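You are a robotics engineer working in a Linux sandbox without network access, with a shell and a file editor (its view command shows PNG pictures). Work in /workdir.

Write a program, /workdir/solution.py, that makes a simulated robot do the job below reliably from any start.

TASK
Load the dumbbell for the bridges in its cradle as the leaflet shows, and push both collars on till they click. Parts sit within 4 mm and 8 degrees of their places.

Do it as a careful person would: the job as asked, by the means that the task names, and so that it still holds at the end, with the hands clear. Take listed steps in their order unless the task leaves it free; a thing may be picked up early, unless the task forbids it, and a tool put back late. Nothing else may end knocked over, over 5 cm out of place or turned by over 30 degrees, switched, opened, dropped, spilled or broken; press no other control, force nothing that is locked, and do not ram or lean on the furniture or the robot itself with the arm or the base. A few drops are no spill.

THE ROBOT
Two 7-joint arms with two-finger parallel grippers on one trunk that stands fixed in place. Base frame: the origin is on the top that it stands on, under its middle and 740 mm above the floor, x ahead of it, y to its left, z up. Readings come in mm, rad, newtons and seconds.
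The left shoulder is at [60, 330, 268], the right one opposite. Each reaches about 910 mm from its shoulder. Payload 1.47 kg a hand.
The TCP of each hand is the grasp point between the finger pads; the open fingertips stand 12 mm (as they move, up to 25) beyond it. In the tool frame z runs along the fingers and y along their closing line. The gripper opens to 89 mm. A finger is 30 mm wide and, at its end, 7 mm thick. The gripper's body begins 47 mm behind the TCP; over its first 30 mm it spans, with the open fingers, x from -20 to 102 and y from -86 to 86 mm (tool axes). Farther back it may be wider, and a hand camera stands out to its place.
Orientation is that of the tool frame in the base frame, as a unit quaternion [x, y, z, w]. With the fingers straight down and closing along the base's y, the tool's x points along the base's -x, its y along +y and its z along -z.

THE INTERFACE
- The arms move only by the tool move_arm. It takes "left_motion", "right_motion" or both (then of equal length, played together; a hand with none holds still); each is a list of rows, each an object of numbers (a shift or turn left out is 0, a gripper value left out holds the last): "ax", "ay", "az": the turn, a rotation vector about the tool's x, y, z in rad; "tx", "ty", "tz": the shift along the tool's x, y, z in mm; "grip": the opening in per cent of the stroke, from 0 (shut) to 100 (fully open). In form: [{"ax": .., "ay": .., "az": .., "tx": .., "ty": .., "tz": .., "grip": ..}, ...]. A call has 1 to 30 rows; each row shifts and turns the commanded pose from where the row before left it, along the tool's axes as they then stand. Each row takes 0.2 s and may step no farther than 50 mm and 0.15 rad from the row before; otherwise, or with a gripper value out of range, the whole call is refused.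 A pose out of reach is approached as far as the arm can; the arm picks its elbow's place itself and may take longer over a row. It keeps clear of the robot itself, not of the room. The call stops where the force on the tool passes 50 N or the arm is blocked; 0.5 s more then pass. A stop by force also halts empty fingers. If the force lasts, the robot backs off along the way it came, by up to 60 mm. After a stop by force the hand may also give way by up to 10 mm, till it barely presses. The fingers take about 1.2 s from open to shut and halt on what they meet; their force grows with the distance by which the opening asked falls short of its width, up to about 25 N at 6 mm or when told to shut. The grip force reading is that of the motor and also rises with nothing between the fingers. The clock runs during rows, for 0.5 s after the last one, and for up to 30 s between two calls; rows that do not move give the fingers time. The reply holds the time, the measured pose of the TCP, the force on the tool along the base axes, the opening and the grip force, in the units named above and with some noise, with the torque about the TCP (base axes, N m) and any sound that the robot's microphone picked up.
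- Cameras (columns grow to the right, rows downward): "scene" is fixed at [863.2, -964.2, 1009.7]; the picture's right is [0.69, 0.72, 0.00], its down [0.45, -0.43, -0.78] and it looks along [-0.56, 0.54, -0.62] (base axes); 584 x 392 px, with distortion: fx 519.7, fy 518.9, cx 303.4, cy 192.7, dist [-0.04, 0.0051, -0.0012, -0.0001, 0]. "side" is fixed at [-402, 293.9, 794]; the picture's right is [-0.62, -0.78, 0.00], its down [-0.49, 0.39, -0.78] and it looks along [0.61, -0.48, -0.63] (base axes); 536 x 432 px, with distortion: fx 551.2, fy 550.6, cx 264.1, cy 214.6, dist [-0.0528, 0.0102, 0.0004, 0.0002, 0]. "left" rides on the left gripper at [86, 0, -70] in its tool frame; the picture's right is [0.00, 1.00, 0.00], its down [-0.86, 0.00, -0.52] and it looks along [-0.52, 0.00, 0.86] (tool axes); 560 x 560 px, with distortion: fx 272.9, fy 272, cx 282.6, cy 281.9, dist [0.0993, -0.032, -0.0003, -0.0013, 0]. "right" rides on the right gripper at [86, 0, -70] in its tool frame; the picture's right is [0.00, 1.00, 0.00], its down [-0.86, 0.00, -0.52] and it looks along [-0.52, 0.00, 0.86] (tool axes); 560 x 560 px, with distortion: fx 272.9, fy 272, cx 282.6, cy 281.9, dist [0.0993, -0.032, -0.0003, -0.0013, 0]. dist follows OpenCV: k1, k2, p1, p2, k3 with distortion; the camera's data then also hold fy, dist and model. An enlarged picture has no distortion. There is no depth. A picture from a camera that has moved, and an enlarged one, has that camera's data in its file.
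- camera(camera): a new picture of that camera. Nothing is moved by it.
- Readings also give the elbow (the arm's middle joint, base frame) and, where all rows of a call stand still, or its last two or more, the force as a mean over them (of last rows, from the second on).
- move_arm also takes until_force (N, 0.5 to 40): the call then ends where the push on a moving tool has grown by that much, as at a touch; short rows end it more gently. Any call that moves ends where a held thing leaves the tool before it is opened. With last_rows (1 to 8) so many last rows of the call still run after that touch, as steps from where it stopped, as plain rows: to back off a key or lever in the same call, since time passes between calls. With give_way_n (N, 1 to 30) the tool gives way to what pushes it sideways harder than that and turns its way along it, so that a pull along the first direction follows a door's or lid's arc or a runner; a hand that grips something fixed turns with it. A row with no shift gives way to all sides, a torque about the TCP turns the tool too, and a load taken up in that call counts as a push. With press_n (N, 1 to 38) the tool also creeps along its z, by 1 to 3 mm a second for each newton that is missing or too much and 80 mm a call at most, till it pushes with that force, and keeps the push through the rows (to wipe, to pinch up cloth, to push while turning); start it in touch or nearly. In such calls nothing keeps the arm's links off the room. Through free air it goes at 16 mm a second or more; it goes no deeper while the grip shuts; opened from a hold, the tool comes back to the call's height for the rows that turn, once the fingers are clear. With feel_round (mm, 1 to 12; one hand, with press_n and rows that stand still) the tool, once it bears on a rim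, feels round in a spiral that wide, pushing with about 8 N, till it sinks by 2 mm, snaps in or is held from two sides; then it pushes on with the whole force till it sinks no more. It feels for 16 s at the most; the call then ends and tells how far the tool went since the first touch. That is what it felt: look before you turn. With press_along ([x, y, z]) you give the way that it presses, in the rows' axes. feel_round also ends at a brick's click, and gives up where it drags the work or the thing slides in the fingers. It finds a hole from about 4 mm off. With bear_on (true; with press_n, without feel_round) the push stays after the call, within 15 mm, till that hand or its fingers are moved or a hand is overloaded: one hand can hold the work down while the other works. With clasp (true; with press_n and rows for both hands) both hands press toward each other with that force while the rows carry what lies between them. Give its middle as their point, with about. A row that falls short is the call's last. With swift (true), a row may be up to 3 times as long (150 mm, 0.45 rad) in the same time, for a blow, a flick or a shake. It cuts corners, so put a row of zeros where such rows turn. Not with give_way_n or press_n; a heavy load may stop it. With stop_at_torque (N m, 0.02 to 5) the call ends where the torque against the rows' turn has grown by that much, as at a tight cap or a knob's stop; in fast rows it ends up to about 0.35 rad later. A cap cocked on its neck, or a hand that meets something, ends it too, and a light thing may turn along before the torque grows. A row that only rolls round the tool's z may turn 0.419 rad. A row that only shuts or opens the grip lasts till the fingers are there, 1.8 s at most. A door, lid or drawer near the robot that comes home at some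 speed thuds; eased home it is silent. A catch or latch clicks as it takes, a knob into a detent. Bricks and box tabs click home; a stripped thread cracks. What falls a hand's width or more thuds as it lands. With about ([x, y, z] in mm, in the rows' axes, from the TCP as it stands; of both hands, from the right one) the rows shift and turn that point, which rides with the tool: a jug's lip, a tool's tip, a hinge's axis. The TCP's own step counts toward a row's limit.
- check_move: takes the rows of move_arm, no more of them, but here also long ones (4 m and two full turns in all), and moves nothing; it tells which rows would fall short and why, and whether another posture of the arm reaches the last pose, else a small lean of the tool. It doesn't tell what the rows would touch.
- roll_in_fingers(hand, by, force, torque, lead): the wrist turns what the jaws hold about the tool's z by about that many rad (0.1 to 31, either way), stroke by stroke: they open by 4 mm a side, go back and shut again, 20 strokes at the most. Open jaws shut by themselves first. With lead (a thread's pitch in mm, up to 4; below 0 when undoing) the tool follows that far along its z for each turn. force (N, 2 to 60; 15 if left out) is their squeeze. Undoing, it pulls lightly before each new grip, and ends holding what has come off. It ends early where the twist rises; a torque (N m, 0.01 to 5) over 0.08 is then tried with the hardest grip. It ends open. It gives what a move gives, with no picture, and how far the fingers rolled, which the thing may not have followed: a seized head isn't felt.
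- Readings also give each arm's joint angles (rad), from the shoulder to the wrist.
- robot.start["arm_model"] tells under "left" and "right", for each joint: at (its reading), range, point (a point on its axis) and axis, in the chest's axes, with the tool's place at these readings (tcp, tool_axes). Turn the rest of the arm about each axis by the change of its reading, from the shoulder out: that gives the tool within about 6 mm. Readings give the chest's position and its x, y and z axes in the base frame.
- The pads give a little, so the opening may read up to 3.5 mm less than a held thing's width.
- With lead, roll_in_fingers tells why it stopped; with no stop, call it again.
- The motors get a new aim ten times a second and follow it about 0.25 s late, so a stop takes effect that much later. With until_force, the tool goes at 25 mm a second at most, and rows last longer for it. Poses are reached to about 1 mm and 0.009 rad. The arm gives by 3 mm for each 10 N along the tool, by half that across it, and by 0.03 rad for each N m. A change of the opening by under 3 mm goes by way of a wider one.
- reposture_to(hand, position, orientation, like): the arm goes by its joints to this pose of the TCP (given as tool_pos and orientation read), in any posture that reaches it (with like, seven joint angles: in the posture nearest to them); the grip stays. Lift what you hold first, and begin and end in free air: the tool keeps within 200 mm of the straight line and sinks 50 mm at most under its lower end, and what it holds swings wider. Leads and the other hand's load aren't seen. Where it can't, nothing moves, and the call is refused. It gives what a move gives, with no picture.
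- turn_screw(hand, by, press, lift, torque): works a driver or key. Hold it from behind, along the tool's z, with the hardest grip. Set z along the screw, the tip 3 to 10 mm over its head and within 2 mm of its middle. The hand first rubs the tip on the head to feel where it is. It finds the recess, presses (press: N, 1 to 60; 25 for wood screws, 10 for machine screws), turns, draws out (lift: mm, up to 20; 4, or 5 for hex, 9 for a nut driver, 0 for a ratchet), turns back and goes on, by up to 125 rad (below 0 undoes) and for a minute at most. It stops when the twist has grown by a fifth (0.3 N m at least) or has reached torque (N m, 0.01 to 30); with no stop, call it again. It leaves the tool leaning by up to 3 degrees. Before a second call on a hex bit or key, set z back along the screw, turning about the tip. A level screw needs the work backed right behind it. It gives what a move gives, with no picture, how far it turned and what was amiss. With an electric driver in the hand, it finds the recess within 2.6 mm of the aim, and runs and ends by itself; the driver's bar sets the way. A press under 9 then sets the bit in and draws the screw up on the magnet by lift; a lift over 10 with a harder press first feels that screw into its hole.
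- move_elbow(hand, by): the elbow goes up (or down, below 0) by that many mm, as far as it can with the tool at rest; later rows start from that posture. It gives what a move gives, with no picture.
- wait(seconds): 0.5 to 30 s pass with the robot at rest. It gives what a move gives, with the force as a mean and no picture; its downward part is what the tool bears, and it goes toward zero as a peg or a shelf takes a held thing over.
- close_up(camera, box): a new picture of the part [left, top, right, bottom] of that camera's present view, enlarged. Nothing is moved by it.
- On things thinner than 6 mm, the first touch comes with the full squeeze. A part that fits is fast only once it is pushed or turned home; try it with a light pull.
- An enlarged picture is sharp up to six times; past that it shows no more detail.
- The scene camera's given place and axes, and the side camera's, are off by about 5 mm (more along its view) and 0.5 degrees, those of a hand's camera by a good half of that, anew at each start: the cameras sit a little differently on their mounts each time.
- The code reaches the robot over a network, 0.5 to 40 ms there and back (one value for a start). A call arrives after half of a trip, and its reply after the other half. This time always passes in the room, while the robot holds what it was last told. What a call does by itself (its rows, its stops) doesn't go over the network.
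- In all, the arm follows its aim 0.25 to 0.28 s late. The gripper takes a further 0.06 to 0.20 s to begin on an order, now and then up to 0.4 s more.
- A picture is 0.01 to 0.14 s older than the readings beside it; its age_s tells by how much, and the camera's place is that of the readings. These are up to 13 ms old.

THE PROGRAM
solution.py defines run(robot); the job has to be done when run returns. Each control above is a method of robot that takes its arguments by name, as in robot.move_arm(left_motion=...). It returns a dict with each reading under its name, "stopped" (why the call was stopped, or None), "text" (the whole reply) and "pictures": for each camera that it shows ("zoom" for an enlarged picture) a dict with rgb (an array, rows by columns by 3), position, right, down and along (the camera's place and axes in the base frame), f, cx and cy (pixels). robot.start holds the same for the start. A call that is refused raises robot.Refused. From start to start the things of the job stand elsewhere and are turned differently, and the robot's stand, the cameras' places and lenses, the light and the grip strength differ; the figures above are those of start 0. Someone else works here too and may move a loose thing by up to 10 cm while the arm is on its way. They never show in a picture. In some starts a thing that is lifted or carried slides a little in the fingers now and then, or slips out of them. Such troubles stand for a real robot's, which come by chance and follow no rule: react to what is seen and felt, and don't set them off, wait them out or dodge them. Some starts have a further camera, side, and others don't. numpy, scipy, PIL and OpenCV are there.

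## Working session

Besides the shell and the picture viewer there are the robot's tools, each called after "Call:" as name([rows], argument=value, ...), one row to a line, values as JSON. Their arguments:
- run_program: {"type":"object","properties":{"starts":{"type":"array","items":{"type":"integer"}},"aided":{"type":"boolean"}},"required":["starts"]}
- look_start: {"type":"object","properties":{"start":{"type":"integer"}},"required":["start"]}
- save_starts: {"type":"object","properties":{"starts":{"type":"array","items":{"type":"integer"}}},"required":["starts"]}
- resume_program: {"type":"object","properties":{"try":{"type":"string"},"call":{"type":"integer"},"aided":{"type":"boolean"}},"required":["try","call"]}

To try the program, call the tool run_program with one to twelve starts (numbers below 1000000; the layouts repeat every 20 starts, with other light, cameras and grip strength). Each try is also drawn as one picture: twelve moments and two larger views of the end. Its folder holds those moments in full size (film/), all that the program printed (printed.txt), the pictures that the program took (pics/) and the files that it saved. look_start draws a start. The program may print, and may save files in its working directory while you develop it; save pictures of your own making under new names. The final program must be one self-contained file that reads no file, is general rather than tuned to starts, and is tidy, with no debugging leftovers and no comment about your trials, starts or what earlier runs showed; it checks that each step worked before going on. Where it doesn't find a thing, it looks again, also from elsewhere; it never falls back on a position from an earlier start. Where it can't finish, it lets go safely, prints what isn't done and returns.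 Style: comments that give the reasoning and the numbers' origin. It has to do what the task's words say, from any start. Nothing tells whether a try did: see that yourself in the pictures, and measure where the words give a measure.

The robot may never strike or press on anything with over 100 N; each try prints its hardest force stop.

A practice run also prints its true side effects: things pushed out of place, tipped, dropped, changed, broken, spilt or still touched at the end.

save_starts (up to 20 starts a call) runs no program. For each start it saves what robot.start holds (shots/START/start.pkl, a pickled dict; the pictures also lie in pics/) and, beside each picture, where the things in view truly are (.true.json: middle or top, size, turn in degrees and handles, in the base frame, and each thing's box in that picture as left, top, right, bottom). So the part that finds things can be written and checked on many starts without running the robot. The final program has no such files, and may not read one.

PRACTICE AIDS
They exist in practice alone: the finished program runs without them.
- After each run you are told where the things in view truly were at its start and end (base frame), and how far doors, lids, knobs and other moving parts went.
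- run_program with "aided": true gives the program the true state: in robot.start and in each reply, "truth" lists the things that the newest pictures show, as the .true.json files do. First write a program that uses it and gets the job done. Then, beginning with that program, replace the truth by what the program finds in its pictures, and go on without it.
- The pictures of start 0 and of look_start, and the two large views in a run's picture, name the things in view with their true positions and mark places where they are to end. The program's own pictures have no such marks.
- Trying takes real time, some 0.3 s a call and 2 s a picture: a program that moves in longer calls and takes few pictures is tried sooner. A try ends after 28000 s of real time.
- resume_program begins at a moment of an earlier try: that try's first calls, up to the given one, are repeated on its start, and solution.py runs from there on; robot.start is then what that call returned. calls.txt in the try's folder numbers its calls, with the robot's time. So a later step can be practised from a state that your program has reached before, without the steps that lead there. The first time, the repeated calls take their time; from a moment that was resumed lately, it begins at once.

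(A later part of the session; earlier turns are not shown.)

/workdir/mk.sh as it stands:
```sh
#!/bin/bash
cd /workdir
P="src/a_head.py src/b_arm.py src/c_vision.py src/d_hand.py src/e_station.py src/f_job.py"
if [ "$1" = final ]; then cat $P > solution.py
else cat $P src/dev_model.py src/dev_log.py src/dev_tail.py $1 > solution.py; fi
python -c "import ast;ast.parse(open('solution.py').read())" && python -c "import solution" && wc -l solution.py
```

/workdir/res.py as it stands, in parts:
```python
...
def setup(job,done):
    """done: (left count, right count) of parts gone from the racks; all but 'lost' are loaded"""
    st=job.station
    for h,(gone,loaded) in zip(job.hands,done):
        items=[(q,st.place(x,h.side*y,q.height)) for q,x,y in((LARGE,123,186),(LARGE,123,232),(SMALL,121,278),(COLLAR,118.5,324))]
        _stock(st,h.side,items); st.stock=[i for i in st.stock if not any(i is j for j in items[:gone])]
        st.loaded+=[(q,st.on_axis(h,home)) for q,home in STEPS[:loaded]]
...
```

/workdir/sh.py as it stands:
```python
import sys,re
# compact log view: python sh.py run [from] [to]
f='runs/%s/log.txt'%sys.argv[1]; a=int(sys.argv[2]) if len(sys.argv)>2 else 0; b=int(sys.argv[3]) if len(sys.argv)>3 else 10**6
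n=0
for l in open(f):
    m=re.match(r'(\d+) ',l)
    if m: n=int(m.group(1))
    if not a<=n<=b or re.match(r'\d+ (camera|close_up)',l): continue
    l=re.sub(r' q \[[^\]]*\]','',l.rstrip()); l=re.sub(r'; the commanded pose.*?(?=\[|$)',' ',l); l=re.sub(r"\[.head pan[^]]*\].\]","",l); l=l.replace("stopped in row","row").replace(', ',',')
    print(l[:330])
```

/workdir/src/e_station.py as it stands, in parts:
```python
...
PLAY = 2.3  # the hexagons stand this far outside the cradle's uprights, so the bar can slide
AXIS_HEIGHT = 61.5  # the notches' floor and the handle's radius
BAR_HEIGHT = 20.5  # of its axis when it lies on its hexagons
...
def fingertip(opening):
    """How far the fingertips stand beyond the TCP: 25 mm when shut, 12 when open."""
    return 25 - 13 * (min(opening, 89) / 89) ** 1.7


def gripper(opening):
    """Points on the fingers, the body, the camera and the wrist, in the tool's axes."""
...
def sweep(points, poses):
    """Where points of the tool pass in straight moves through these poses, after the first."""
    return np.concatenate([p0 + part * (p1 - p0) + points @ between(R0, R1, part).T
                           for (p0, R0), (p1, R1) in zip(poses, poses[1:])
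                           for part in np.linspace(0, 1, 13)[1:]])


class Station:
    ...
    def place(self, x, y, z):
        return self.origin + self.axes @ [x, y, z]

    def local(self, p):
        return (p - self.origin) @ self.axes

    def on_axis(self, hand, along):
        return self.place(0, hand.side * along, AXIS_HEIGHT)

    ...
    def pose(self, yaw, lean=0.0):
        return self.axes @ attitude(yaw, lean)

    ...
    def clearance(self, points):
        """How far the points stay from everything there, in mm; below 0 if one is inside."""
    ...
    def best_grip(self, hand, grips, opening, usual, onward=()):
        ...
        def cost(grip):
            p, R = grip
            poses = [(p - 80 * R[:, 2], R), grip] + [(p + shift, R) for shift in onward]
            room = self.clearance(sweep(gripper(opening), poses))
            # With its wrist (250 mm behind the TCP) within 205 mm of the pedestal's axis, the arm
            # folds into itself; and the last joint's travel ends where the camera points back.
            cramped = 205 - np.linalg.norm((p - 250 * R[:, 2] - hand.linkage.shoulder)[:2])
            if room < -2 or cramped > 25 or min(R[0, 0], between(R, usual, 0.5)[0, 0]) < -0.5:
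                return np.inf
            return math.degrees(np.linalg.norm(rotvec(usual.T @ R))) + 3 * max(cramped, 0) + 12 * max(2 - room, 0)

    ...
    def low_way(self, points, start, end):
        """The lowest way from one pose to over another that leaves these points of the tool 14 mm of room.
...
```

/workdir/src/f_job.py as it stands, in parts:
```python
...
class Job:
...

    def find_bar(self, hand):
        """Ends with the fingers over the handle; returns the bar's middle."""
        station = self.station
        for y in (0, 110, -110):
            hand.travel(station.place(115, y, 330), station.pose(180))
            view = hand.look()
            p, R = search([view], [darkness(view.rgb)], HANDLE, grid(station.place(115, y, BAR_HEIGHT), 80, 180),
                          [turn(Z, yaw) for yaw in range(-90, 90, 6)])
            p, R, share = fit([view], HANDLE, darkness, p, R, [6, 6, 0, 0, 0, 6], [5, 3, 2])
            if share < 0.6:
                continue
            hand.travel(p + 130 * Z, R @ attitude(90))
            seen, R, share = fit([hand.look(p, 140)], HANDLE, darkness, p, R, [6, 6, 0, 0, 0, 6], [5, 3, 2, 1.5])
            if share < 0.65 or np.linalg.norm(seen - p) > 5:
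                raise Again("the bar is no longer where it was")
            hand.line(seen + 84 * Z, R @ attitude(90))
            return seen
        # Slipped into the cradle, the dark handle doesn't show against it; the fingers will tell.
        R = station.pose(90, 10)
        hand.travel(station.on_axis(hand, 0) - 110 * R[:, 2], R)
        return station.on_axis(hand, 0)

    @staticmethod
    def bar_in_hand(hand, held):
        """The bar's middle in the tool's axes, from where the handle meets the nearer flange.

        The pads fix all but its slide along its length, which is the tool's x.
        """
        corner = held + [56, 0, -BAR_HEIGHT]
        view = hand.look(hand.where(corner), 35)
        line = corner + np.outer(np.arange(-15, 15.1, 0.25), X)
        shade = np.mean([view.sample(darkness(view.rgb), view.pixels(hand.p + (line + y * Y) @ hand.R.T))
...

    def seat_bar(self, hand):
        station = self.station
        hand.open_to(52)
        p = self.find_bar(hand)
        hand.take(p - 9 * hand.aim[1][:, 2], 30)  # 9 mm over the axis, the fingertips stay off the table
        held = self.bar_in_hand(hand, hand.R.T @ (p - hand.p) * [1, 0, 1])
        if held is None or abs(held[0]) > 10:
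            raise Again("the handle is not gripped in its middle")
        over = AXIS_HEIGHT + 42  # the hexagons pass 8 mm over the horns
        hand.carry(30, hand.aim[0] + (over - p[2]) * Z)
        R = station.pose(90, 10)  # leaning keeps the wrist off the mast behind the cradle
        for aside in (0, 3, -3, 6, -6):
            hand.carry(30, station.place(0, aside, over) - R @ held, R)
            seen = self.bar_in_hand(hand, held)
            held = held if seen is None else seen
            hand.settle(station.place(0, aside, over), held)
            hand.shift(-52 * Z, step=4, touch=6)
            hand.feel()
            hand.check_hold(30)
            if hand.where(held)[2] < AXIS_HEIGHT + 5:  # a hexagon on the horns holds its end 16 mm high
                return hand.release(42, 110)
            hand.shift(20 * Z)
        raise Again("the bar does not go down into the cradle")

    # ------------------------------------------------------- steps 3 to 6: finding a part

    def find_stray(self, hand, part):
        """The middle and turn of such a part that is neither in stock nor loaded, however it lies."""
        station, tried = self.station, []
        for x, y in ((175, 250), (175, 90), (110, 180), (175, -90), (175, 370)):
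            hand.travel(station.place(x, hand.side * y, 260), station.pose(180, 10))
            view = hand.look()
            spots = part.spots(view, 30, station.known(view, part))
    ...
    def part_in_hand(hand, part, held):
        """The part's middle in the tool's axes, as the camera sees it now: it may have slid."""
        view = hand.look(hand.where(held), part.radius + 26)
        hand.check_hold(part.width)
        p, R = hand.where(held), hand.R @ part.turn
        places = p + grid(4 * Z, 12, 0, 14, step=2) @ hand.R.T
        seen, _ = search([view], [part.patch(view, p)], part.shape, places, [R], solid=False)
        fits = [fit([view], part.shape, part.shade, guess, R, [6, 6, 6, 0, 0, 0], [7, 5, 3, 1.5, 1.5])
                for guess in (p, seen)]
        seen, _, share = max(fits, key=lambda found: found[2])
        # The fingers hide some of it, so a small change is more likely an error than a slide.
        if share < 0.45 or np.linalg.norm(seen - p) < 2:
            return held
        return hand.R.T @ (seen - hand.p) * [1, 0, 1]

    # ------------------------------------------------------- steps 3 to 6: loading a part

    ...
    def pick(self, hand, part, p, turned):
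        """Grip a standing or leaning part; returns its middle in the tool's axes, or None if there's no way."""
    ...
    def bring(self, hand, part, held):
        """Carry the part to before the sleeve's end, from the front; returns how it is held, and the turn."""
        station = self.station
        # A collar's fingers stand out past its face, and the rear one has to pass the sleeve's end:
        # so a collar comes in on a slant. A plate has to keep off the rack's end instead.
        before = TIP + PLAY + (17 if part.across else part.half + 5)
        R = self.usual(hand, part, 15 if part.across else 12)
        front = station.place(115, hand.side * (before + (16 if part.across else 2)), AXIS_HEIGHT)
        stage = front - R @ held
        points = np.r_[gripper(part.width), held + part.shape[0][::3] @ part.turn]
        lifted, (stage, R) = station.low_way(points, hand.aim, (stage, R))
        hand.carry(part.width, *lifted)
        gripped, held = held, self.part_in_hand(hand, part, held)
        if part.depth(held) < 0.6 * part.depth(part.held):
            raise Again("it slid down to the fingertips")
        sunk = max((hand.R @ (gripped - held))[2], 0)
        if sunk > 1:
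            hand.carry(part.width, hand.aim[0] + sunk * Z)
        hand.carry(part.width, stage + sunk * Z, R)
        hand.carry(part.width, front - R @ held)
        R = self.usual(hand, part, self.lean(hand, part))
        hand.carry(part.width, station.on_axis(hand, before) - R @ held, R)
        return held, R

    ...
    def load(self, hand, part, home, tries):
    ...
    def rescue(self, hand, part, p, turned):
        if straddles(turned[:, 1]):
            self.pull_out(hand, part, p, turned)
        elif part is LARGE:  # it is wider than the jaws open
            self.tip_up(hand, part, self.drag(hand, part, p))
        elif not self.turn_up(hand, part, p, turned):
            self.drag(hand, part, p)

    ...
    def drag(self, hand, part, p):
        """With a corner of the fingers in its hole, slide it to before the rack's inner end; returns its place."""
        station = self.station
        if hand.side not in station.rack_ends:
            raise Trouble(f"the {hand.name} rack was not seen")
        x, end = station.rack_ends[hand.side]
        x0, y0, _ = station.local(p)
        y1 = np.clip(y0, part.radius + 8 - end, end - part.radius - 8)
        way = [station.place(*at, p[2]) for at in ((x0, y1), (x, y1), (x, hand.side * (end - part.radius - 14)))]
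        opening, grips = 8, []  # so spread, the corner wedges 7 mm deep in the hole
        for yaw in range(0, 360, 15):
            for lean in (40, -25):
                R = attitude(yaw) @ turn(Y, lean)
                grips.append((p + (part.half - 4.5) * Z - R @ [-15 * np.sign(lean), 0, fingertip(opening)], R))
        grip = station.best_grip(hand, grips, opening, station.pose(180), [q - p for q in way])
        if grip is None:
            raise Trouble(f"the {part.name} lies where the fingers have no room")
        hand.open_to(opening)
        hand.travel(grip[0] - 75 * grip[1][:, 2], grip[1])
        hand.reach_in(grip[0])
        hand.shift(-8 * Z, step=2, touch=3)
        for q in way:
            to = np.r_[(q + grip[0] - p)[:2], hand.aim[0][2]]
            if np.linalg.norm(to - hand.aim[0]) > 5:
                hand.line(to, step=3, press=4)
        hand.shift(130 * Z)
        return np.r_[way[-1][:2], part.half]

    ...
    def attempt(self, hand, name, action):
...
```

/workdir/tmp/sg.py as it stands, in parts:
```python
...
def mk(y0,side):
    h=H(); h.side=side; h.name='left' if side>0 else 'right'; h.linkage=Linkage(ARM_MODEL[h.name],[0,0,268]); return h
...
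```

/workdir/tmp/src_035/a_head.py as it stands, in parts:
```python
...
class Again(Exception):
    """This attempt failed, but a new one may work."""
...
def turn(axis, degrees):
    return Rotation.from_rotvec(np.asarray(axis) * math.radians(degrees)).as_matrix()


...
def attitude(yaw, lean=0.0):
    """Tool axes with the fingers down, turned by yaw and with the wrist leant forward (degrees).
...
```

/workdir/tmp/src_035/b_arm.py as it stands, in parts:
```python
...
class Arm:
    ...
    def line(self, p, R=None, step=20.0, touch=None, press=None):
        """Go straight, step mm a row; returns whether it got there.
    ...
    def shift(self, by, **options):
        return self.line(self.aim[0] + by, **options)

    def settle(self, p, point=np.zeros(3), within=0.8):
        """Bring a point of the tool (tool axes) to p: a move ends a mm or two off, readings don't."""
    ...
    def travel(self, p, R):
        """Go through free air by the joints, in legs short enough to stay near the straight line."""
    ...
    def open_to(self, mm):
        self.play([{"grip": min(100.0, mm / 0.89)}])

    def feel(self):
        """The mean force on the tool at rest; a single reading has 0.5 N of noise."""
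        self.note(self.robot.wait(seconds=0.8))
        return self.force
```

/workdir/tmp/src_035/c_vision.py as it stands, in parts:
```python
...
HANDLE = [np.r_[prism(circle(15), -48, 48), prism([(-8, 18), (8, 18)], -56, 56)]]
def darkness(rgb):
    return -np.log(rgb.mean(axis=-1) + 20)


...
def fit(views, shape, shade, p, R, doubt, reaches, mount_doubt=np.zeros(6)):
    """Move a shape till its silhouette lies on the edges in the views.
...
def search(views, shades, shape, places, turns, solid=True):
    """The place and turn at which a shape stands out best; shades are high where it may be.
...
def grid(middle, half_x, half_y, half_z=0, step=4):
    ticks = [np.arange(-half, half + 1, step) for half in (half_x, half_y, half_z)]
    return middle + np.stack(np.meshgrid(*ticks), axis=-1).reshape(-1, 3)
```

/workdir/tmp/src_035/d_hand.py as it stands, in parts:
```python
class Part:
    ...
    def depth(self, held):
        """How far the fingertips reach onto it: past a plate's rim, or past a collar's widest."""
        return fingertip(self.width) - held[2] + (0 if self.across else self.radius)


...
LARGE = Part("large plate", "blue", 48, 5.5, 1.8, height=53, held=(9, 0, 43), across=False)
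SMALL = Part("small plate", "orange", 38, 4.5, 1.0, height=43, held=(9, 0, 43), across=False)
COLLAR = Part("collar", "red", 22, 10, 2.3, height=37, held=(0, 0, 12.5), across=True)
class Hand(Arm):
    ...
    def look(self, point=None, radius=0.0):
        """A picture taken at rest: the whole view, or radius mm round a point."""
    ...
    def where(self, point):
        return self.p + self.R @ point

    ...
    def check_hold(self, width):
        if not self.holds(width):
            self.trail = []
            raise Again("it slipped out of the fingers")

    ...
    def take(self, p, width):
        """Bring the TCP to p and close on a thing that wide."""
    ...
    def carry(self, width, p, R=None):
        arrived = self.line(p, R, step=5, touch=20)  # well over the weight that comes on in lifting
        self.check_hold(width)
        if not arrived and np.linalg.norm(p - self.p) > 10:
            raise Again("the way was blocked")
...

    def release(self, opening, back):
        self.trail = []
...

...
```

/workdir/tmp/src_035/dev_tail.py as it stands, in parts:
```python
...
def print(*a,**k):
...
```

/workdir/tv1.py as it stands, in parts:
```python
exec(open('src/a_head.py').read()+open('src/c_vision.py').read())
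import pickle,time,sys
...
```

```bash
cd /workdir; python - <<'E'
def sub(f,a,b):
    s=open(f).read(); assert s.count(a)==1,(f,a,s.count(a)); open(f,'w').write(s.replace(a,b))
e='src/e_station.py'; j='src/f_job.py'
a=open(j).read()
i0=a.index("    def find_bar(self"); i1=a.index("    @staticmethod\n    def bar_in_hand")
a=a[:i0]+'''    def find_bar(self, hand):
        """Ends with the fingers over the handle; returns the bar's middle."""
        station = self.station
        places = grid(station.place(115, 0, BAR_HEIGHT), 80, 150)  # between cradle, leaflet and racks
        for y in (0, 110, -110):
            hand.travel(station.place(115, y, 330), station.pose(180))
            view = hand.look()
            p, R = search([view], [darkness(view.rgb)], HANDLE, places, [turn(Z, yaw) for yaw in range(-90, 90, 6)])
            p, R, share = fit([view], HANDLE, darkness, p, R, [6, 6, 0, 0, 0, 6], [5, 3, 2])
            if share < 0.6:
                continue
            hand.travel(p + 130 * Z, R @ attitude(90))
            seen, R, share = fit([hand.look(p, 140)], HANDLE, darkness, p, R, [6, 6, 0, 0, 0, 6], [5, 3, 2, 1.5])
            enough = 0.65 if station.local(p)[0] > 85 else 0.35  # against the dark cradle one side is lost
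            if share < enough or np.linalg.norm(seen - p) > 5:
                raise Again("the bar is no longer where it was")
            hand.line(seen + 84 * Z, R @ attitude(90))
            return seen
        # Slipped into the cradle, the dark handle doesn't show at all; the fingers will tell.
        R = station.pose(90, 10)
        hand.travel(station.on_axis(hand, 0) - 110 * R[:, 2], R)
        return station.on_axis(hand, 0)

'''+a[i1:]
i0=a.index("    def seat_bar(self"); i1=a.index("    # ------------------------------------------------------- steps 3 to 6: finding a part")
a=a[:i0]+'''    def seat_bar(self, hand):
        station = self.station
        seat, R = station.on_axis(hand, 0), station.pose(90, 10)  # leaning keeps the wrist off the mast
        over = seat + 42 * Z  # there the flanges pass 8 mm over the horns
        hand.open_to(52)
        p = self.find_bar(hand)
        for _ in range(4):
            hand.take(p - 9 * hand.aim[1][:, 2], 30)  # 9 mm over the axis, the fingertips stay off the table
            held = self.bar_in_hand(hand, hand.R.T @ (p - hand.p) * [1, 0, 1])
            if held is None:
                raise Again("the handle is not gripped in its middle")
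            if np.linalg.norm(hand.where(held) - seat) < PLAY + 1.7:
                return hand.release(42, 110)
            hand.carry(30, hand.aim[0] + (over - p)[2] * Z)
            if p[2] < 40:  # come in square, so that the flanges pass outside the uprights
                hand.carry(30, over + 70 * station.axes[:, 0] - R @ held, R)
            hand.carry(30, over - R @ held, R)
            hand.settle(over, held)
            hand.shift(-52 * Z, step=4, touch=6)
            hand.feel()
            hand.check_hold(30)
            if hand.where(held)[2] < AXIS_HEIGHT + 4:
                return hand.release(42, 110)
            # Either it has sunk in the fingers, or a flange sits on the horns. A new grip tells which.
            hand.release(52, 20)
            p = seat
        raise Again("the bar does not go down into the cradle")

'''+a[i1:]
open(j,'w').write(a)
sub(j,"places = p + grid(4 * Z, 12, 0, 14, step=2) @ hand.R.T","places = p + grid(8 * Z, 12, 0, 16, step=2) @ hand.R.T")
sub(j,'''        return hand.R.T @ (seen - hand.p) * [1, 0, 1]

    # ------------------------------------------------------- steps 3 to 6: loading''','''        held = hand.R.T @ (seen - hand.p) * [1, 0, 1]
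        if part.depth(held) < 0.6 * part.depth(part.held):
            raise Again("it slid down to the fingertips")
        return held

    # ------------------------------------------------------- steps 3 to 6: loading''')
sub(j,'''        stage = front - R @ held
        points''','''        points''')
sub(j,'''station.low_way(points, hand.aim, (stage, R))''','''station.low_way(points, hand.aim, (front - R @ held, R))''')
sub(j,'''        if part.depth(held) < 0.6 * part.depth(part.held):
            raise Again("it slid down to the fingertips")
        sunk''','''        sunk''')
sub(j,'''        hand.carry(part.width, front - R @ held)
''','''        # From here on, the place to put it back is the open table below.
        hand.trail = [(front + (part.radius - AXIS_HEIGHT) * Z - R @ held, R)]
        held = self.part_in_hand(hand, part, held)
        hand.carry(part.width, front - R @ held)
''')
sub(j,'''        x0, y0, _ = station.local(p)
        y1 = np.clip(y0, part.radius + 8 - end, end - part.radius - 8)
        way = [station.place(*at, p[2]) for at in ((x0, y1), (x, y1), (x, hand.side * (end - part.radius - 14)))]
''','''        x0, y0, _ = station.local(p) * [1, hand.side, 1]
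        gap = part.radius + 8
        if x0 < x - 50 and y0 > end - gap:  # from behind the rack it has to go round the corner
            way = [(x - 50 - gap, end), (x - 50 - 0.7 * gap, end - 0.7 * gap), (x - 50, end - gap)]
        else:
            way = [(across, np.clip(y0, gap - end, end - gap)) for across in (x0, x)]
        way = [station.place(across, hand.side * out, p[2]) for across, out in way + [(x, end - gap - 6)]]
''')
sub(e,"cramped > 25 or","cramped > 15 or")
sub(e,"3 * max(cramped, 0)","5 * max(cramped, 0)")
import re
for f in ('src/c_vision.py',e,j):
    s=open(f).read(); open(f,'w').write(s.replace('hexagon','flange'))
E
grep -n -i "flange" src/[a-f]_*.py | cut -c1-150
cat > tmp/cov.py <<'E'
exec(open('tmp/sg.py').read().split("if __name__=='__main__':\n  for")[0])
import multiprocessing as mp
class Done(Exception): pass
def case(a):
    y0,side,part,flat,x,y=a; part={'L':LARGE,'S':SMALL,'C':COLLAR}[part]
    k={LARGE:(2,1),SMALL:(3,2),COLLAR:(4,3)}[part]
    st=station(y0,[k,k]); h=mk(y0,side); job=Job.__new__(Job); job.station=st
    def stop(*a,**k): raise Done()
    h.open_to=stop
    p=st.place(x,side*y,part.half if flat else part.radius); R=turn(X,90) if flat else np.eye(3)
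    if st.clearance(p+part.shape[0][::4]@R.T+[0,0,1])<-1: return '#'
    try:
        job.pick(h,part,p,R)
    except Done: return '.'
    import traceback
    try: job.rescue(h,part,p,R)
    except Done as e:
        n=[f.name for f in traceback.extract_tb(e.__traceback__)]
        return 'p' if 'pull_out' in n else 'd' if 'drag' in n else 't'
    except Trouble: return 'X'
if __name__=='__main__':
  xs=range(140,-61,-25); ys=range(60,261,25)
  with mp.Pool(2) as P:
    for y0,side in ((-50,1),(-50,-1)):
        cols=[]
        for part,flat in (('L',0),('C',0),('L',1),('S',1),('C',1)):
            r=P.map(case,[(y0,side,part,flat,x,y) for x in xs for y in ys]); cols.append([''.join(r[i*len(ys):(i+1)*len(ys)]) for i in range(len(xs))])
        print(y0,side,'L stand, C stand, L flat, S flat, C flat; columns along 60..260')
        for i,x in enumerate(xs): print('%4d'%x,'  '.join(c[i] for c in cols))
E
time timeout 560 python tmp/cov.py
```

```text
src/c_vision.py:30:# The bar's dark handle. The shiny flanges at its ends mirror it, so the dark reaches to their tops.
src/e_station.py:6:PLAY = 2.3  # the flanges stand this far outside the cradle's uprights, so the bar can slide
src/e_station.py:8:BAR_HEIGHT = 20.5  # of its axis when it lies on its flanges
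src/f_job.py:5:# plates rest against the flange (it ends at 64) and one another, and the collar's catch follows.
src/f_job.py:105:        """The bar's middle in the tool's axes, from where the handle meets the nearer flange.
src/f_job.py:114:        # The first step to the light counts, for the flange's far edge glints as well.
src/f_job.py:123:        over = seat + 42 * Z  # there the flanges pass 8 mm over the horns
src/f_job.py:134:            if p[2] < 40:  # come in square, so that the flanges pass outside the uprights
src/f_job.py:143:            # Either it has sunk in the fingers, or a flange sits on the horns. A new grip tells which.
-50 1 L stand, C stand, L flat, S flat, C flat; columns along 60..260
 140 .....####  ....p####  ddd######  ttt######  tttt#####
 115 .....####  ....p####  ddd######  ttd######  tttt#####
  90 .....####  .....####  #dd######  ttt######  tttt#####
  65 #....####  ppp..####  ##d######  ##t######  #ttt#####
  40 ####.####  ##X...ppp  ##d######  ##dd#####  #XXtttttt
  15 #X.......  ##X......  ##XdXXXXX  ##tdXXttt  #XXtttttt
 -10 #Xp......  ##X......  ##XXXXXXX  ##XXXtttt  #XXXdtttt
 -35 ####.....  ##Xp.....  ###XXXXXX  ##XXXXttt  #XXXXtttt
 -60 ##.......  ##X...p.p  ####XXXXX  ###XXtttt  ##XXXtttt
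-50 -1 L stand, C stand, L flat, S flat, C flat; columns along 60..260
 140 ....#####  ....#####  ddd######  ttt######  tttt#####
 115 ....#####  ....#####  ddd######  ttd######  tttt#####
  90 #...#####  ....#####  #dd######  ttt######  tttt#####
  65 #...#####  ppp.#####  ##d######  ##t######  #ttt#####
  40 ###.#####  ##X.ppppp  ##X######  ##XX#####  #XXtttttt
  15 #X....###  ##Xp..p##  ##XXXX###  ##XXXXt##  #XXXXttt#
 -10 #X....###  ##X.Xp###  ##XXX####  ##XXXt###  #XXXXtt##
 -35 ###...###  ##XpXX###  ##XXX####  ##XXX####  #XXXXX###
 -60 #....p###  pppppX###  ##XXX####  ##XXX####  #XXXXX###
real	2m41.174s
user	4m44.347s
sys	0m0.194s
```

```bash
cd /workdir; cat > tmp/b1.py <<'E'
def body(job,spy):
    setup(job,[(0,0),(0,0)])
    job.attempt(job.left,'the bar',lambda t: job.seat_bar(job.left))
E
python res.py 039_start405 tmp/b1.py
```

```text
1284 solution.py
[124.24250368491886, -50.521206464460306, 0.0]
```

Call:
resume_program(try="039_start405", call=118, aided=true)

```text
start 405: the program ran to its end; ended at 207 s after 42 calls; force stops 0; side effects: none; picture: runs/040_start405/film.png
truly, at the start (base frame, mm): dumbbell bar middle [221.0, -78.0, 20.0], turned -173.0 degrees; large weight plate middle [248.0, 136.0, 53.0], turned 180.0 degrees; large weight plate middle [248.0, 182.0, 53.0], turned 180.0 degrees; small weight plate middle [247.0, 228.0, 43.0], turned 180.0 degrees; large weight plate middle [247.0, -236.0, 53.0], turned 180.0 degrees; large weight plate middle [247.0, -282.0, 53.0], turned 180.0 degrees; small weight plate middle [243.0, -328.0, 43.0], turned 0.0 degrees; lock collar middle [243.0, 274.0, 37.0], turned 180.0 degrees; lock collar middle [243.0, -374.0, 37.0], turned 0.0 degrees; leaflet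 middle [416.0, -50.0, 133.0], turned -90.0 degrees; leaflet middle [671.0, -50.0, 133.0], turned 90.0 degrees
truly, at the end (base frame, mm): dumbbell bar middle [125.0, -50.0, 62.0], turned 0.0 degrees; large weight plate middle [248.0, 136.0, 53.0], turned 180.0 degrees; large weight plate middle [248.0, 182.0, 53.0], turned 180.0 degrees; small weight plate middle [247.0, 228.0, 43.0], turned 180.0 degrees; large weight plate middle [247.0, -236.0, 53.0], turned 180.0 degrees; large weight plate middle [247.0, -282.0, 53.0], turned 180.0 degrees; small weight plate middle [243.0, -328.0, 43.0], turned 0.0 degrees; lock collar middle [243.0, 274.0, 37.0], turned 180.0 degrees; lock collar middle [243.0, -374.0, 37.0], turned 0.0 degrees; leaflet middle [416.0, -50.0, 133.0], turned -90.0 degrees
calls 39 maxW 369
```

```bash
cd /workdir; python sh.py 040_start405 | grep -vE "wait|repo" | cut -c1-170; python res.py 039_start414 tmp/b1.py
```

```text
1 153s move l [239.5,-50.2,329.6] F [0.1,-0.1,-0.1] M [0.01,-0.01,0.0] w 52.1 W369
    FIT find_bar v0 [167.15 -51.36  20.5 ] moved [-0.09  5.05  0.  ] axis [-0.01  1.    0.  ] share 0.53 [('dumbbell',[126.0,-59.0,70.0],44.0,100)]
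    FIT find_bar v1 [166.74 -44.32  20.5 ] moved [ 3.49 -3.9   0.  ] axis [-0.01  1.    0.  ] share 0.49 [('dumbbell',[126.0,-59.0,70.0],44.0,100)]
    FIT find_bar v2 [166.69 -55.36  20.5 ] moved [-0.55  5.06  0.  ] axis [-0.01  1.    0.  ] share 0.52 [('dumbbell',[126.0,-59.0,70.0],44.0,100)]
16 178s move l [132.1,-50.6,110.2] F [-0.2,-0.2,-0.6] M [0.05,0.02,-0.05] w 52.1 W316
17 180s move l [124.9,-50.6,69.9] F [-0.1,0.4,-0.2] M [0.05,0.03,0.01] w 52.1 W287
      changed [('dumbbell',125,-59,70,41,100)]
18 181s move l [124.8,-50.6,69.9] F [-1.9,-0.4,-0.2] M [0.01,-0.02,0.16] w 29.6 W287
    BARHELD [-0.09 -0.    8.37] [11.91  0.    8.37] [123.41 -62.51  61.65] [[125.0,-59.0,70.0]]
      changed [('dumbbell',127,-60,112,41,100)]
21 185s move l [126.5,-50.8,111.7] F [0.7,-0.2,-7.1] M [0.06,0.03,0.0] w 29.6 W316
      changed [('dumbbell',126,-47,112,41,100)]
22 186s move l [125.8,-37.9,112.3] F [-0.2,-0.6,-5.8] M [0.04,0.01,0.02] w 29.6 W327
      changed [('dumbbell',125,-47,112,41,100)]
23 187s move l [125.5,-37.9,112.1] F [0.0,0.4,-7.0] M [0.02,0.03,0.0] w 29.6 W327
      changed [('dumbbell',126,-48,111,42,100)]
24 187s move l [126.0,-39.7,111.7] F [-0.3,0.1,-7.6] M [0.08,0.0,0.01] w 29.6 W325
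      changed [('dumbbell',125,-48,111,41,100)]
25 188s move l [125.5,-39.2,111.4] F [0.4,-0.2,-7.2] M [0.05,0.0,0.0] w 29.6 W326
      changed [('dumbbell',127,-47,88,9,92)]
26 190s move l [126.8,-38.5,88.7] F [-0.8,0.4,-7.0] M [0.05,0.01,0.05] w 29.3 W310 row 8 (left hand): UNTIL 
      changed [('dumbbell',125,-48,89,8,92)]
      changed [('dumbbell',124,-50,62,0,90)]
28 193s move l [125.7,-38.9,89.6] F [0.1,0.4,-0.1] M [0.0,-0.01,-0.04] w 52.1 W311
29 194s move l [129.2,-38.2,109.3] F [0.8,-0.2,0.0] M [0.04,0.03,-0.02] w 52.1 W325
30 194s move l [133.3,-50.2,109.4] F [-0.3,-0.7,-0.5] M [-0.01,0.04,0.03] w 52.1 W314
31 196s move l [125.8,-50.2,69.8] F [0.6,0.1,-0.1] M [0.0,0.03,0.01] w 52.1 W287
32 198s move l [125.9,-50.3,69.9] F [-0.7,-0.6,-0.4] M [-0.17,0.03,0.05] w 29.6 W287
      changed [('dumbbell',125,-50,62,0,90)]
    BARHELD [0.23 0.   8.56] [-0.77  0.    8.56] [124.52 -49.35  61.47] [[125.0,-50.0,62.0]]
35 200s move l [126.0,-50.3,69.8] F [0.8,0.6,0.1] M [0.02,0.01,0.0] w 42.3 W287
36 202s move l [144.2,-50.5,179.4] F [-0.1,0.9,0.2] M [-0.02,-0.01,0.0] w 42.3 W351
    PRINT calls 39 maxW 369
1284 solution.py
[124.98731308090481, -0.1234815379510692, 0.0]
```

Call:
resume_program(try="039_start414", call=86, aided=true)

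```text
start 414: the program ran to its end; ended at 352 s after 138 calls; force stops 0; side effects: none; picture: runs/041_start414/film.png
truly, at the start (base frame, mm): dumbbell bar middle [248.0, -19.0, 20.0], turned -170.0 degrees; large weight plate middle [248.0, 186.0, 53.0], turned 180.0 degrees; large weight plate middle [248.0, 232.0, 53.0], turned -180.0 degrees; small weight plate middle [247.0, 278.0, 43.0], turned 180.0 degrees; large weight plate middle [248.0, -186.0, 53.0], turned 180.0 degrees; large weight plate middle [248.0, -232.0, 53.0], turned 180.0 degrees; small weight plate middle [243.0, -278.0, 43.0], turned 0.0 degrees; lock collar middle [243.0, 324.0, 37.0], turned 180.0 degrees; lock collar middle [243.0, -324.0, 37.0], turned 0.0 degrees; leaflet middle [412.0, -23.0, 133.0], turned -91.0 degrees; leaflet middle [671.0, 0.0, 133.0], turned 90.0 degrees
truly, at the end (base frame, mm): dumbbell bar middle [179.0, 4.0, 22.0], turned -169.0 degrees; large weight plate middle [248.0, 186.0, 53.0], turned 180.0 degrees; large weight plate middle [248.0, 232.0, 53.0], turned -180.0 degrees; small weight plate middle [247.0, 278.0, 43.0], turned 180.0 degrees; large weight plate middle [248.0, -186.0, 53.0], turned 180.0 degrees; large weight plate middle [248.0, -232.0, 53.0], turned 180.0 degrees; small weight plate middle [243.0, -278.0, 43.0], turned 0.0 degrees; lock collar middle [243.0, 324.0, 37.0], turned 180.0 degrees; lock collar middle [243.0, -324.0, 37.0], turned 0.0 degrees; leaflet middle [412.0, -23.0, 133.0], turned -91.0 degrees
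the bar: the fingers did not close on it
the bar: the fingers did not close on it
the bar: the fingers did not close on it
the bar: the fingers did not close on it
the bar: the fingers did not close on it
the bar: the fingers did not close on it
the bar: the fingers did not close on it
the bar: the fingers did not close on it
Not done: Trouble('8 attempts at the bar failed')
calls 135 maxW 383
```

```bash
cd /workdir; python sh.py 041_start414 | grep -vE "wait|repo" | cut -c1-170; cat > tmp/b1.py <<'E'
def body(job,spy):
    setup(job,[(3,2),(2,2)]); h=job.left
    job.missing.append('x'); job.attempt(h,'x',lambda t: job.load(h,SMALL,91.0,1))
E
python res.py 039_start411 tmp/b1.py
```

```text
1 128s move l [206.3,-3.1,266.4] F [-0.8,-0.3,0.1] M [-0.01,0.01,-0.02] w 51.5 W352
    FIT find_bar v0 [184.87   4.62  20.5 ] moved [-3.12 -1.27  0.  ] axis [-0.14  0.99  0.  ] share 0.76 [('dumbbell',[184.0,4.0,22.0],-173.0,91)]
    FIT find_bar v1 [184.15   3.89  20.5 ] moved [-0.72 -0.73  0.  ] axis [-0.14  0.99  0.  ] share 0.49 [('dumbbell',[184.0,4.0,22.0],-173.0,91)]
9 140s move l [184.1,4.2,104.0] F [0.6,-0.3,-0.1] M [-0.03,0.01,0.01] w 51.5 W355
10 141s move l [184.6,4.8,67.9] F [-0.2,0.1,-0.2] M [-0.03,0.02,0.02] w 51.5 W330
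11 142s move l [184.4,3.9,69.9] F [1.2,0.1,-0.1] M [-0.03,-0.02,0.02] w 51.5 W331
12 144s move l [182.6,3.2,30.6] F [0.6,-0.6,-0.1] M [-0.02,-0.03,0.0] w 51.5 W303
      changed [('dumbbell',178,4,23,-169,90)]
13 150s move l [176.3,2.1,33.4] F [-15.9,2.3,12.0] M [-0.07,0.61,0.17] w 34.7 W303
    PRINT the bar: the fingers did not close on it
      changed [('dumbbell',182,4,22,-170,92)]
14 152s move l [178.3,1.4,36.2] F [0.1,0.4,-0.7] M [0.01,-0.01,0.0] w 44.9 W305
15 153s move l [185.4,3.4,120.7] F [-0.2,0.6,0.0] M [-0.01,-0.02,0.0] w 44.9 W364
16 154s move l [185.6,3.6,120.4] F [-0.1,0.6,-1.1] M [0.01,0.02,0.02] w 52.1 W364
    FIT find_bar v2 [182.16   4.44  20.5 ] moved [-1.82 -1.45  0.  ] axis [-0.21  0.98  0.  ] share 0.80 [('dumbbell',[182.0,4.0,22.0],-170.0,92)]
    FIT find_bar v3 [181.85   3.38  20.5 ] moved [-0.31 -1.06  0.  ] axis [-0.2   0.98  0.  ] share 0.51 [('dumbbell',[182.0,4.0,22.0],-170.0,92)]
25 168s move l [182.2,4.5,105.5] F [-0.5,0.1,-1.4] M [-0.01,-0.01,0.02] w 52.1 W355
26 168s move l [181.5,3.0,70.3] F [-0.7,-0.4,0.1] M [-0.02,-0.01,0.0] w 52.1 W330
27 169s move l [181.4,4.0,69.5] F [-0.1,-0.2,-0.7] M [-0.02,0.0,0.0] w 52.1 W331
28 171s move l [182.5,4.1,30.5] F [0.6,0.3,1.2] M [-0.05,0.03,-0.02] w 52.1 W303
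      changed [('dumbbell',179,4,23,-170,91)]
29 177s move l [176.5,2.5,33.0] F [-14.4,2.9,13.4] M [-0.1,0.64,0.22] w 35.1 W303
    PRINT the bar: the fingers did not close on it
      changed [('dumbbell',179,4,22,-169,92)]
30 179s move l [177.3,2.6,35.3] F [0.3,0.3,-0.7] M [-0.03,-0.03,0.01] w 44.8 W305
31 180s move l [185.0,3.9,121.0] F [0.0,0.6,-0.6] M [-0.02,0.02,0.05] w 44.8 W365
32 182s move l [185.2,3.9,119.9] F [1.1,-0.2,0.2] M [0.02,-0.01,-0.01] w 51.7 W364
    FIT find_bar v4 [179.72   4.11  20.5 ] moved [-4.27  2.22  0.  ] axis [-0.23  0.97  0.  ] share 0.78 [('dumbbell',[179.0,4.0,22.0],-169.0,92)]
    FIT find_bar v5 [179.57   3.33  20.5 ] moved [-0.15 -0.78  0.  ] axis [-0.21  0.98  0.  ] share 0.55 [('dumbbell',[179.0,4.0,22.0],-169.0,92)]
41 195s move l [180.3,3.8,103.4] F [0.2,-0.2,-0.4] M [0.05,0.01,0.01] w 51.7 W355
42 196s move l [178.2,2.6,69.3] F [-0.4,-0.3,0.3] M [0.04,0.0,-0.05] w 51.7 W330
43 196s move l [178.7,3.6,69.1] F [-0.3,0.0,-0.1] M [-0.04,-0.03,0.02] w 51.7 W331
44 197s move l [180.0,4.2,70.4] F [0.5,0.6,-0.8] M [0.02,0.0,-0.02] w 51.7 W332
45 198s move l [179.5,3.0,69.2] F [0.1,0.5,-0.1] M [0.03,0.02,-0.04] w 51.7 W330
46 200s move l [181.3,3.0,30.8] F [0.6,-1.0,1.7] M [-0.02,0.06,0.01] w 51.7 W303 row 7 (left hand): UNTIL 
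      changed [('dumbbell',178,4,23,-169,90)]
47 206s move l [176.2,1.5,32.7] F [-12.4,-0.6,11.6] M [-0.12,0.59,-0.01] w 34.9 W303
    PRINT the bar: the fingers did not close on it
      changed [('dumbbell',179,4,22,-170,92)]
48 208s move l [177.0,1.5,35.2] F [0.1,0.3,0.5] M [-0.01,0.01,0.01] w 44.7 W305
49 210s move l [184.1,4.7,121.2] F [0.1,-0.3,-0.1] M [0.03,-0.05,-0.02] w 44.7 W365
50 211s move l [184.1,4.2,121.1] F [0.9,-0.4,-0.4] M [0.0,-0.01,0.01] w 51.6 W365
    FIT find_bar v6 [152.29 -40.41  20.5 ] moved [-7.7 -2.3  0. ] axis [0.99 0.13 0.  ] share 0.48 [('dumbbell',[179.0,4.0,22.0],-170.0,92)]
    FIT find_bar v7 [179.81   4.21  20.5 ] moved [-4.18  2.32  0.  ] axis [-0.23  0.97  0.  ] share 0.73 [('dumbbell',[179.0,4.0,22.0],-170.0,92)]
    FIT find_bar v8 [179.29   3.39  20.5 ] moved [-0.52 -0.82  0.  ] axis [-0.21  0.98  0.  ] share 0.56 [('dumbbell',[179.0,4.0,22.0],-170.0,92)]
62 229s move l [178.7,1.8,104.5] F [0.5,0.3,0.6] M [0.03,-0.01,-0.02] w 51.6 W353
63 230s move l [180.0,1.9,69.9] F [0.0,0.1,0.6] M [0.02,-0.01,0.04] w 51.6 W330
64 230s move l [179.9,3.4,69.8] F [0.0,0.0,0.3] M [0.02,0.01,0.02] w 51.6 W331
65 232s move l [178.7,3.7,30.4] F [0.1,0.9,3.0] M [-0.01,0.09,-0.05] w 52.0 W303
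      changed [('dumbbell',178,4,23,-169,91)]
66 238s move l [176.0,2.0,32.6] F [-7.1,2.9,13.7] M [0.0,0.5,0.0] w 34.8 W303
    PRINT the bar: the fingers did not close on it
      changed [('dumbbell',179,4,22,-169,92)]
67 240s move l [175.9,2.2,32.3] F [0.0,-1.3,0.5] M [0.0,0.0,0.01] w 45.4 W303
68 242s move l [179.9,3.7,119.5] F [-0.1,0.6,-1.0] M [0.02,0.01,-0.03] w 45.4 W364
69 243s move l [180.1,3.9,119.5] F [0.4,0.6,-0.6] M [-0.01,-0.01,0.01] w 52.0 W364
    FIT find_bar v9 [179.61   4.41  20.5 ] moved [-4.38  2.52  0.  ] axis [-0.22  0.97  0.  ] share 0.78 [('dumbbell',[179.0,4.0,22.0],-169.0,92)]
    FIT find_bar v10 [179.28   3.25  20.5 ] moved [-0.33 -1.16  0.  ] axis [-0.21  0.98  0.  ] share 0.55 [('dumbbell',[179.0,4.0,22.0],-169.0,92)]
78 255s move l [178.2,2.6,104.4] F [0.1,-0.4,-0.4] M [0.02,-0.02,-0.01] w 52.0 W354
79 256s move l [179.2,4.3,70.0] F [-0.1,0.1,-0.6] M [0.04,0.0,0.01] w 52.0 W332
80 256s move l [178.9,3.3,69.4] F [0.1,0.6,0.0] M [0.01,-0.01,0.03] w 52.0 W331
81 259s move l [179.6,2.7,30.4] F [-0.2,1.9,4.8] M [0.0,0.15,-0.04] w 52.5 W302
      changed [('dumbbell',178,4,23,-169,91)]
82 264s move l [176.3,1.2,32.8] F [-8.8,0.8,11.7] M [-0.12,0.57,0.11] w 35.3 W303
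    PRINT the bar: the fingers did not close on it
      changed [('dumbbell',179,4,22,-169,92)]
83 266s move l [176.2,1.6,32.7] F [0.2,0.2,-0.9] M [-0.03,0.02,0.01] w 45.5 W303
84 268s move l [181.4,4.1,118.4] F [-0.6,0.1,0.0] M [0.02,0.0,-0.02] w 45.5 W364
85 269s move l [181.5,3.9,118.8] F [0.3,1.8,-0.1] M [0.01,0.02,0.05] w 52.0 W364
    FIT find_bar v11 [152.33 -40.62  20.5 ] moved [-7.65 -2.5   0.  ] axis [0.99 0.13 0.  ] share 0.48 [('dumbbell',[179.0,4.0,22.0],-169.0,92)]
    FIT find_bar v12 [180.     2.81  20.5 ] moved [-3.99  0.92  0.  ] axis [-0.23  0.97  0.  ] share 0.71 [('dumbbell',[179.0,4.0,22.0],-169.0,92)]
    FIT find_bar v13 [179.33   3.32  20.5 ] moved [-0.67  0.51  0.  ] axis [-0.21  0.98  0.  ] share 0.55 [('dumbbell',[179.0,4.0,22.0],-169.0,92)]
97 286s move l [178.4,4.9,103.0] F [0.0,0.1,-0.5] M [-0.01,-0.02,-0.02] w 52.0 W355
98 287s move l [178.9,3.9,70.3] F [-0.9,0.2,0.2] M [-0.01,0.0,0.01] w 52.0 W332
99 287s move l [178.7,4.3,69.1] F [0.4,0.0,0.6] M [0.0,-0.03,0.0] w 52.0 W331
100 288s move l [179.3,3.2,69.2] F [-0.1,-1.0,0.3] M [0.01,-0.04,0.01] w 52.0 W331
101 290s move l [179.5,2.2,30.5] F [-0.5,0.0,2.0] M [-0.01,0.04,-0.04] w 52.0 W302
      changed [('dumbbell',178,4,23,-169,91)]
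102 296s move l [176.5,0.7,32.6] F [-11.0,1.4,11.6] M [-0.09,0.56,0.01] w 35.1 W302
    PRINT the bar: the fingers did not close on it
      changed [('dumbbell',179,4,22,-169,92)]
103 298s move l [177.1,0.7,35.2] F [-0.1,-0.3,-0.6] M [0.0,-0.01,0.01] w 45.0 W305
104 299s move l [180.0,3.3,118.6] F [0.2,-1.2,1.0] M [0.0,-0.01,-0.01] w 45.0 W364
105 300s move l [180.0,3.4,118.4] F [0.1,-0.3,-0.4] M [0.02,-0.02,0.01] w 51.9 W364
    FIT find_bar v14 [179.64   4.07  20.5 ] moved [-4.35  2.19  0.  ] axis [-0.23  0.97  0.  ] share 0.78 [('dumbbell',[179.0,4.0,22.0],-169.0,92)]
    FIT find_bar v15 [179.65   3.48  20.5 ] moved [ 0.01 -0.59  0.  ] axis [-0.21  0.98  0.  ] share 0.55 [('dumbbell',[179.0,4.0,22.0],-169.0,92)]
114 312s move l [180.2,3.7,103.1] F [0.2,0.1,-0.8] M [-0.01,0.0,0.04] w 51.9 W353
115 313s move l [178.2,2.5,69.2] F [-0.7,-0.5,-0.7] M [0.01,0.03,0.01] w 51.9 W330
116 314s move l [179.5,3.4,68.8] F [-0.3,0.4,-0.8] M [0.0,0.02,0.02] w 51.9 W330
117 316s move l [180.8,3.0,30.6] F [1.1,0.9,1.4] M [-0.01,0.04,0.0] w 51.9 W302 row 7 (left hand): UNTIL 
      changed [('dumbbell',178,4,23,-169,90)]
118 322s move l [176.3,1.4,33.0] F [-9.8,1.6,11.9] M [-0.08,0.55,-0.01] w 34.8 W303
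    PRINT the bar: the fingers did not close on it
      changed [('dumbbell',179,4,22,-170,92)]
119 324s move l [177.4,1.1,35.4] F [-0.4,-0.8,-0.1] M [-0.02,-0.04,0.0] w 44.3 W305
120 326s move l [182.9,4.7,121.3] F [0.1,0.7,0.7] M [0.02,0.03,-0.01] w 44.3 W366
121 327s move l [182.9,4.7,121.2] F [0.0,0.4,0.4] M [0.02,0.0,-0.01] w 51.3 W366
    FIT find_bar v16 [179.5    4.56  20.5 ] moved [-4.49  2.68  0.  ] axis [-0.22  0.97  0.  ] share 0.80 [('dumbbell',[179.0,4.0,22.0],-170.0,92)]
    FIT find_bar v17 [179.41   3.2   20.5 ] moved [-0.1  -1.37  0.  ] axis [-0.21  0.98  0.  ] share 0.55 [('dumbbell',[179.0,4.0,22.0],-170.0,92)]
130 340s move l [179.7,3.2,103.3] F [-0.2,0.7,0.7] M [0.03,0.0,-0.02] w 51.3 W354
131 341s move l [179.6,3.1,69.4] F [-0.1,0.2,-0.6] M [-0.04,-0.01,0.04] w 51.3 W331
132 343s move l [179.3,3.5,30.5] F [-0.2,-0.3,0.7] M [-0.01,0.02,0.04] w 51.3 W303
      changed [('dumbbell',178,4,23,-169,91)]
133 349s move l [175.9,2.2,32.7] F [-7.4,2.1,10.6] M [-0.07,0.52,-0.04] w 34.6 W303
    PRINT the bar: the fingers did not close on it
      changed [('dumbbell',179,4,22,-169,92)]
134 350s move l [175.9,2.3,33.1] F [0.7,-0.6,-0.8] M [0.01,-0.04,0.01] w 43.9 W304
135 352s move l [179.9,4.0,120.1] F [-0.1,0.1,-0.9] M [-0.04,-0.01,-0.02] w 43.9 W365
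    PRINT Not done: Trouble('8 attempts at the bar failed')
    PRINT calls 135 maxW 383
1284 solution.py
[124.70787757255185, 0.14560487514646225, 0.0]
```

Call:
resume_program(try="039_start411", call=350, aided=true)

```text
start 411: the program ran to its end; ended at 525 s after 15 calls; force stops 0; side effects: none; picture: runs/042_start411/film.png
truly, at the start (base frame, mm): dumbbell bar middle [234.0, 34.0, 20.0], turned -164.0 degrees; large weight plate middle [248.0, 186.0, 53.0], turned 180.0 degrees; large weight plate middle [248.0, 232.0, 53.0], turned 180.0 degrees; small weight plate middle [247.0, 278.0, 43.0], turned 180.0 degrees; large weight plate middle [248.0, -186.0, 53.0], turned 180.0 degrees; large weight plate middle [247.0, -232.0, 53.0], turned 180.0 degrees; small weight plate middle [243.0, -278.0, 43.0], turned 0.0 degrees; lock collar middle [243.0, 324.0, 37.0], turned 180.0 degrees; lock collar middle [243.0, -324.0, 37.0], turned 0.0 degrees; leaflet middle [416.0, 0.0, 133.0], turned -90.0 degrees; leaflet middle [671.0, 0.0, 133.0], turned 90.0 degrees
truly, at the end (base frame, mm): dumbbell bar middle [124.0, -2.0, 62.0], turned 0.0 degrees; large weight plate middle [124.0, 68.0, 61.0], turned -180.0 degrees; large weight plate middle [124.0, 79.0, 60.0], turned -180.0 degrees; small weight plate middle [125.0, 195.0, 5.0], turned 93.0 degrees; large weight plate middle [125.0, -73.0, 60.0], turned -180.0 degrees; large weight plate middle [124.0, -84.0, 60.0], turned -180.0 degrees; small weight plate middle [243.0, -278.0, 43.0], turned 0.0 degrees; lock collar middle [243.0, 324.0, 37.0], turned 180.0 degrees; lock collar middle [243.0, -324.0, 37.0], turned 0.0 degrees; leaflet middle [416.0, 0.0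, 133.0], turned -90.0 degrees
Not done: Trouble('the small plate lies where the fingers have no room')
calls 12 maxW 350
```

```bash
cd /workdir; python - <<'E'
def sub(f,a,b):
    s=open(f).read(); assert s.count(a)==1,(f,a,s.count(a)); open(f,'w').write(s.replace(a,b))
j='src/f_job.py'
sub(j,'''            hand.take(p - 9 * hand.aim[1][:, 2], 30)  # 9 mm over the axis, the fingertips stay off the table
''','''            # So high over the axis, the fingertips stay off the table, or off the cradle's foot and screw.
            hand.take(p - (15 if 30 < station.local(p)[0] < 85 else 9) * hand.aim[1][:, 2], 30)
''')
E
cat > tmp/dg.py <<'E'
exec(open('tmp/sg.py').read().split("if __name__=='__main__':\n  for")[0])
for y0,side,part,x0,yy in ((0,1,SMALL,0,195),(-50,-1,SMALL,15,170),(-50,1,LARGE,15,185),(-50,-1,LARGE,15,160)):
    st=station(y0,[(3,2),(3,2)] if part is SMALL else [(2,1),(2,1)]); h=mk(y0,side); p=st.place(x0,side*yy,part.half)
    x,end=st.rack_ends[side]; gap=part.radius+8
    way=[(x-50-gap,end),(x-50-.7*gap,end-.7*gap),(x-50,end-gap),(x,end-gap-6)]
    way=[st.place(a,side*b,p[2]) for a,b in way]
    res=[]
    for yaw in range(0,360,15):
        for lean in (40,25,-25,-15):
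            R=attitude(yaw)@turn(Y,lean); t=p+(part.half-4.5)*Z-R@[-15*np.sign(lean),0,fingertip(8)]
            if R[0,0]<-.5: continue
            poses=[(t-80*R[:,2],R),(t,R)]+[(t+q-p,R) for q in way]
            rooms=[round(st.clearance(sweep(gripper(8),poses[i:i+2]))) for i in range(5)]
            cr=205-np.linalg.norm((t-250*R[:,2]-h.linkage.shoulder)[:2])
            res.append((min(min(rooms),15-cr),rooms,round(cr),yaw,lean))
    res.sort(key=lambda r:-r[0]); print(y0,side,part.name,x0,yy); [print('  ',r[1:]) for r in res[:4]]
E
python tmp/dg.py
```

```text
0 1 small plate 0 195
   ([5, -1, -7, -7, -4], 14, 165, -15)
   ([3, -7, -7, -7, -4], 17, 210, 25)
   ([3, -1, -7, -7, -5], -3, 225, 25)
   ([3, -7, -8, -7, -6], -44, 135, -25)
-50 -1 small plate 15 170
   ([-4, -5, -7, -7, -4], 22, 195, -15)
   ([-3, -3, -7, -7, -5], 22, 135, 25)
   ([-1, -2, -7, -8, -1], 4, 120, 25)
   ([-9, -8, -8, -7, -6], -33, 225, -25)
-50 1 large plate 15 185
   ([2, 0, -1, -1, 2], -6, 210, -15)
   ([7, -2, -5, -4, -3], -20, 195, -15)
   ([-2, -2, -5, -3, 7], 9, 225, -15)
   ([-6, -6, -2, 0, -5], 10, 225, -25)
-50 -1 large plate 15 160
   ([-8, -8, -9, -6, -1], 23, 180, -15)
   ([-8, -7, -9, -5, -3], 15, 195, -15)
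   ([-5, -5, -10, -8, -1], 9, 210, -15)
   ([-5, -5, -11, -11, -5], -20, 105, 25)
```

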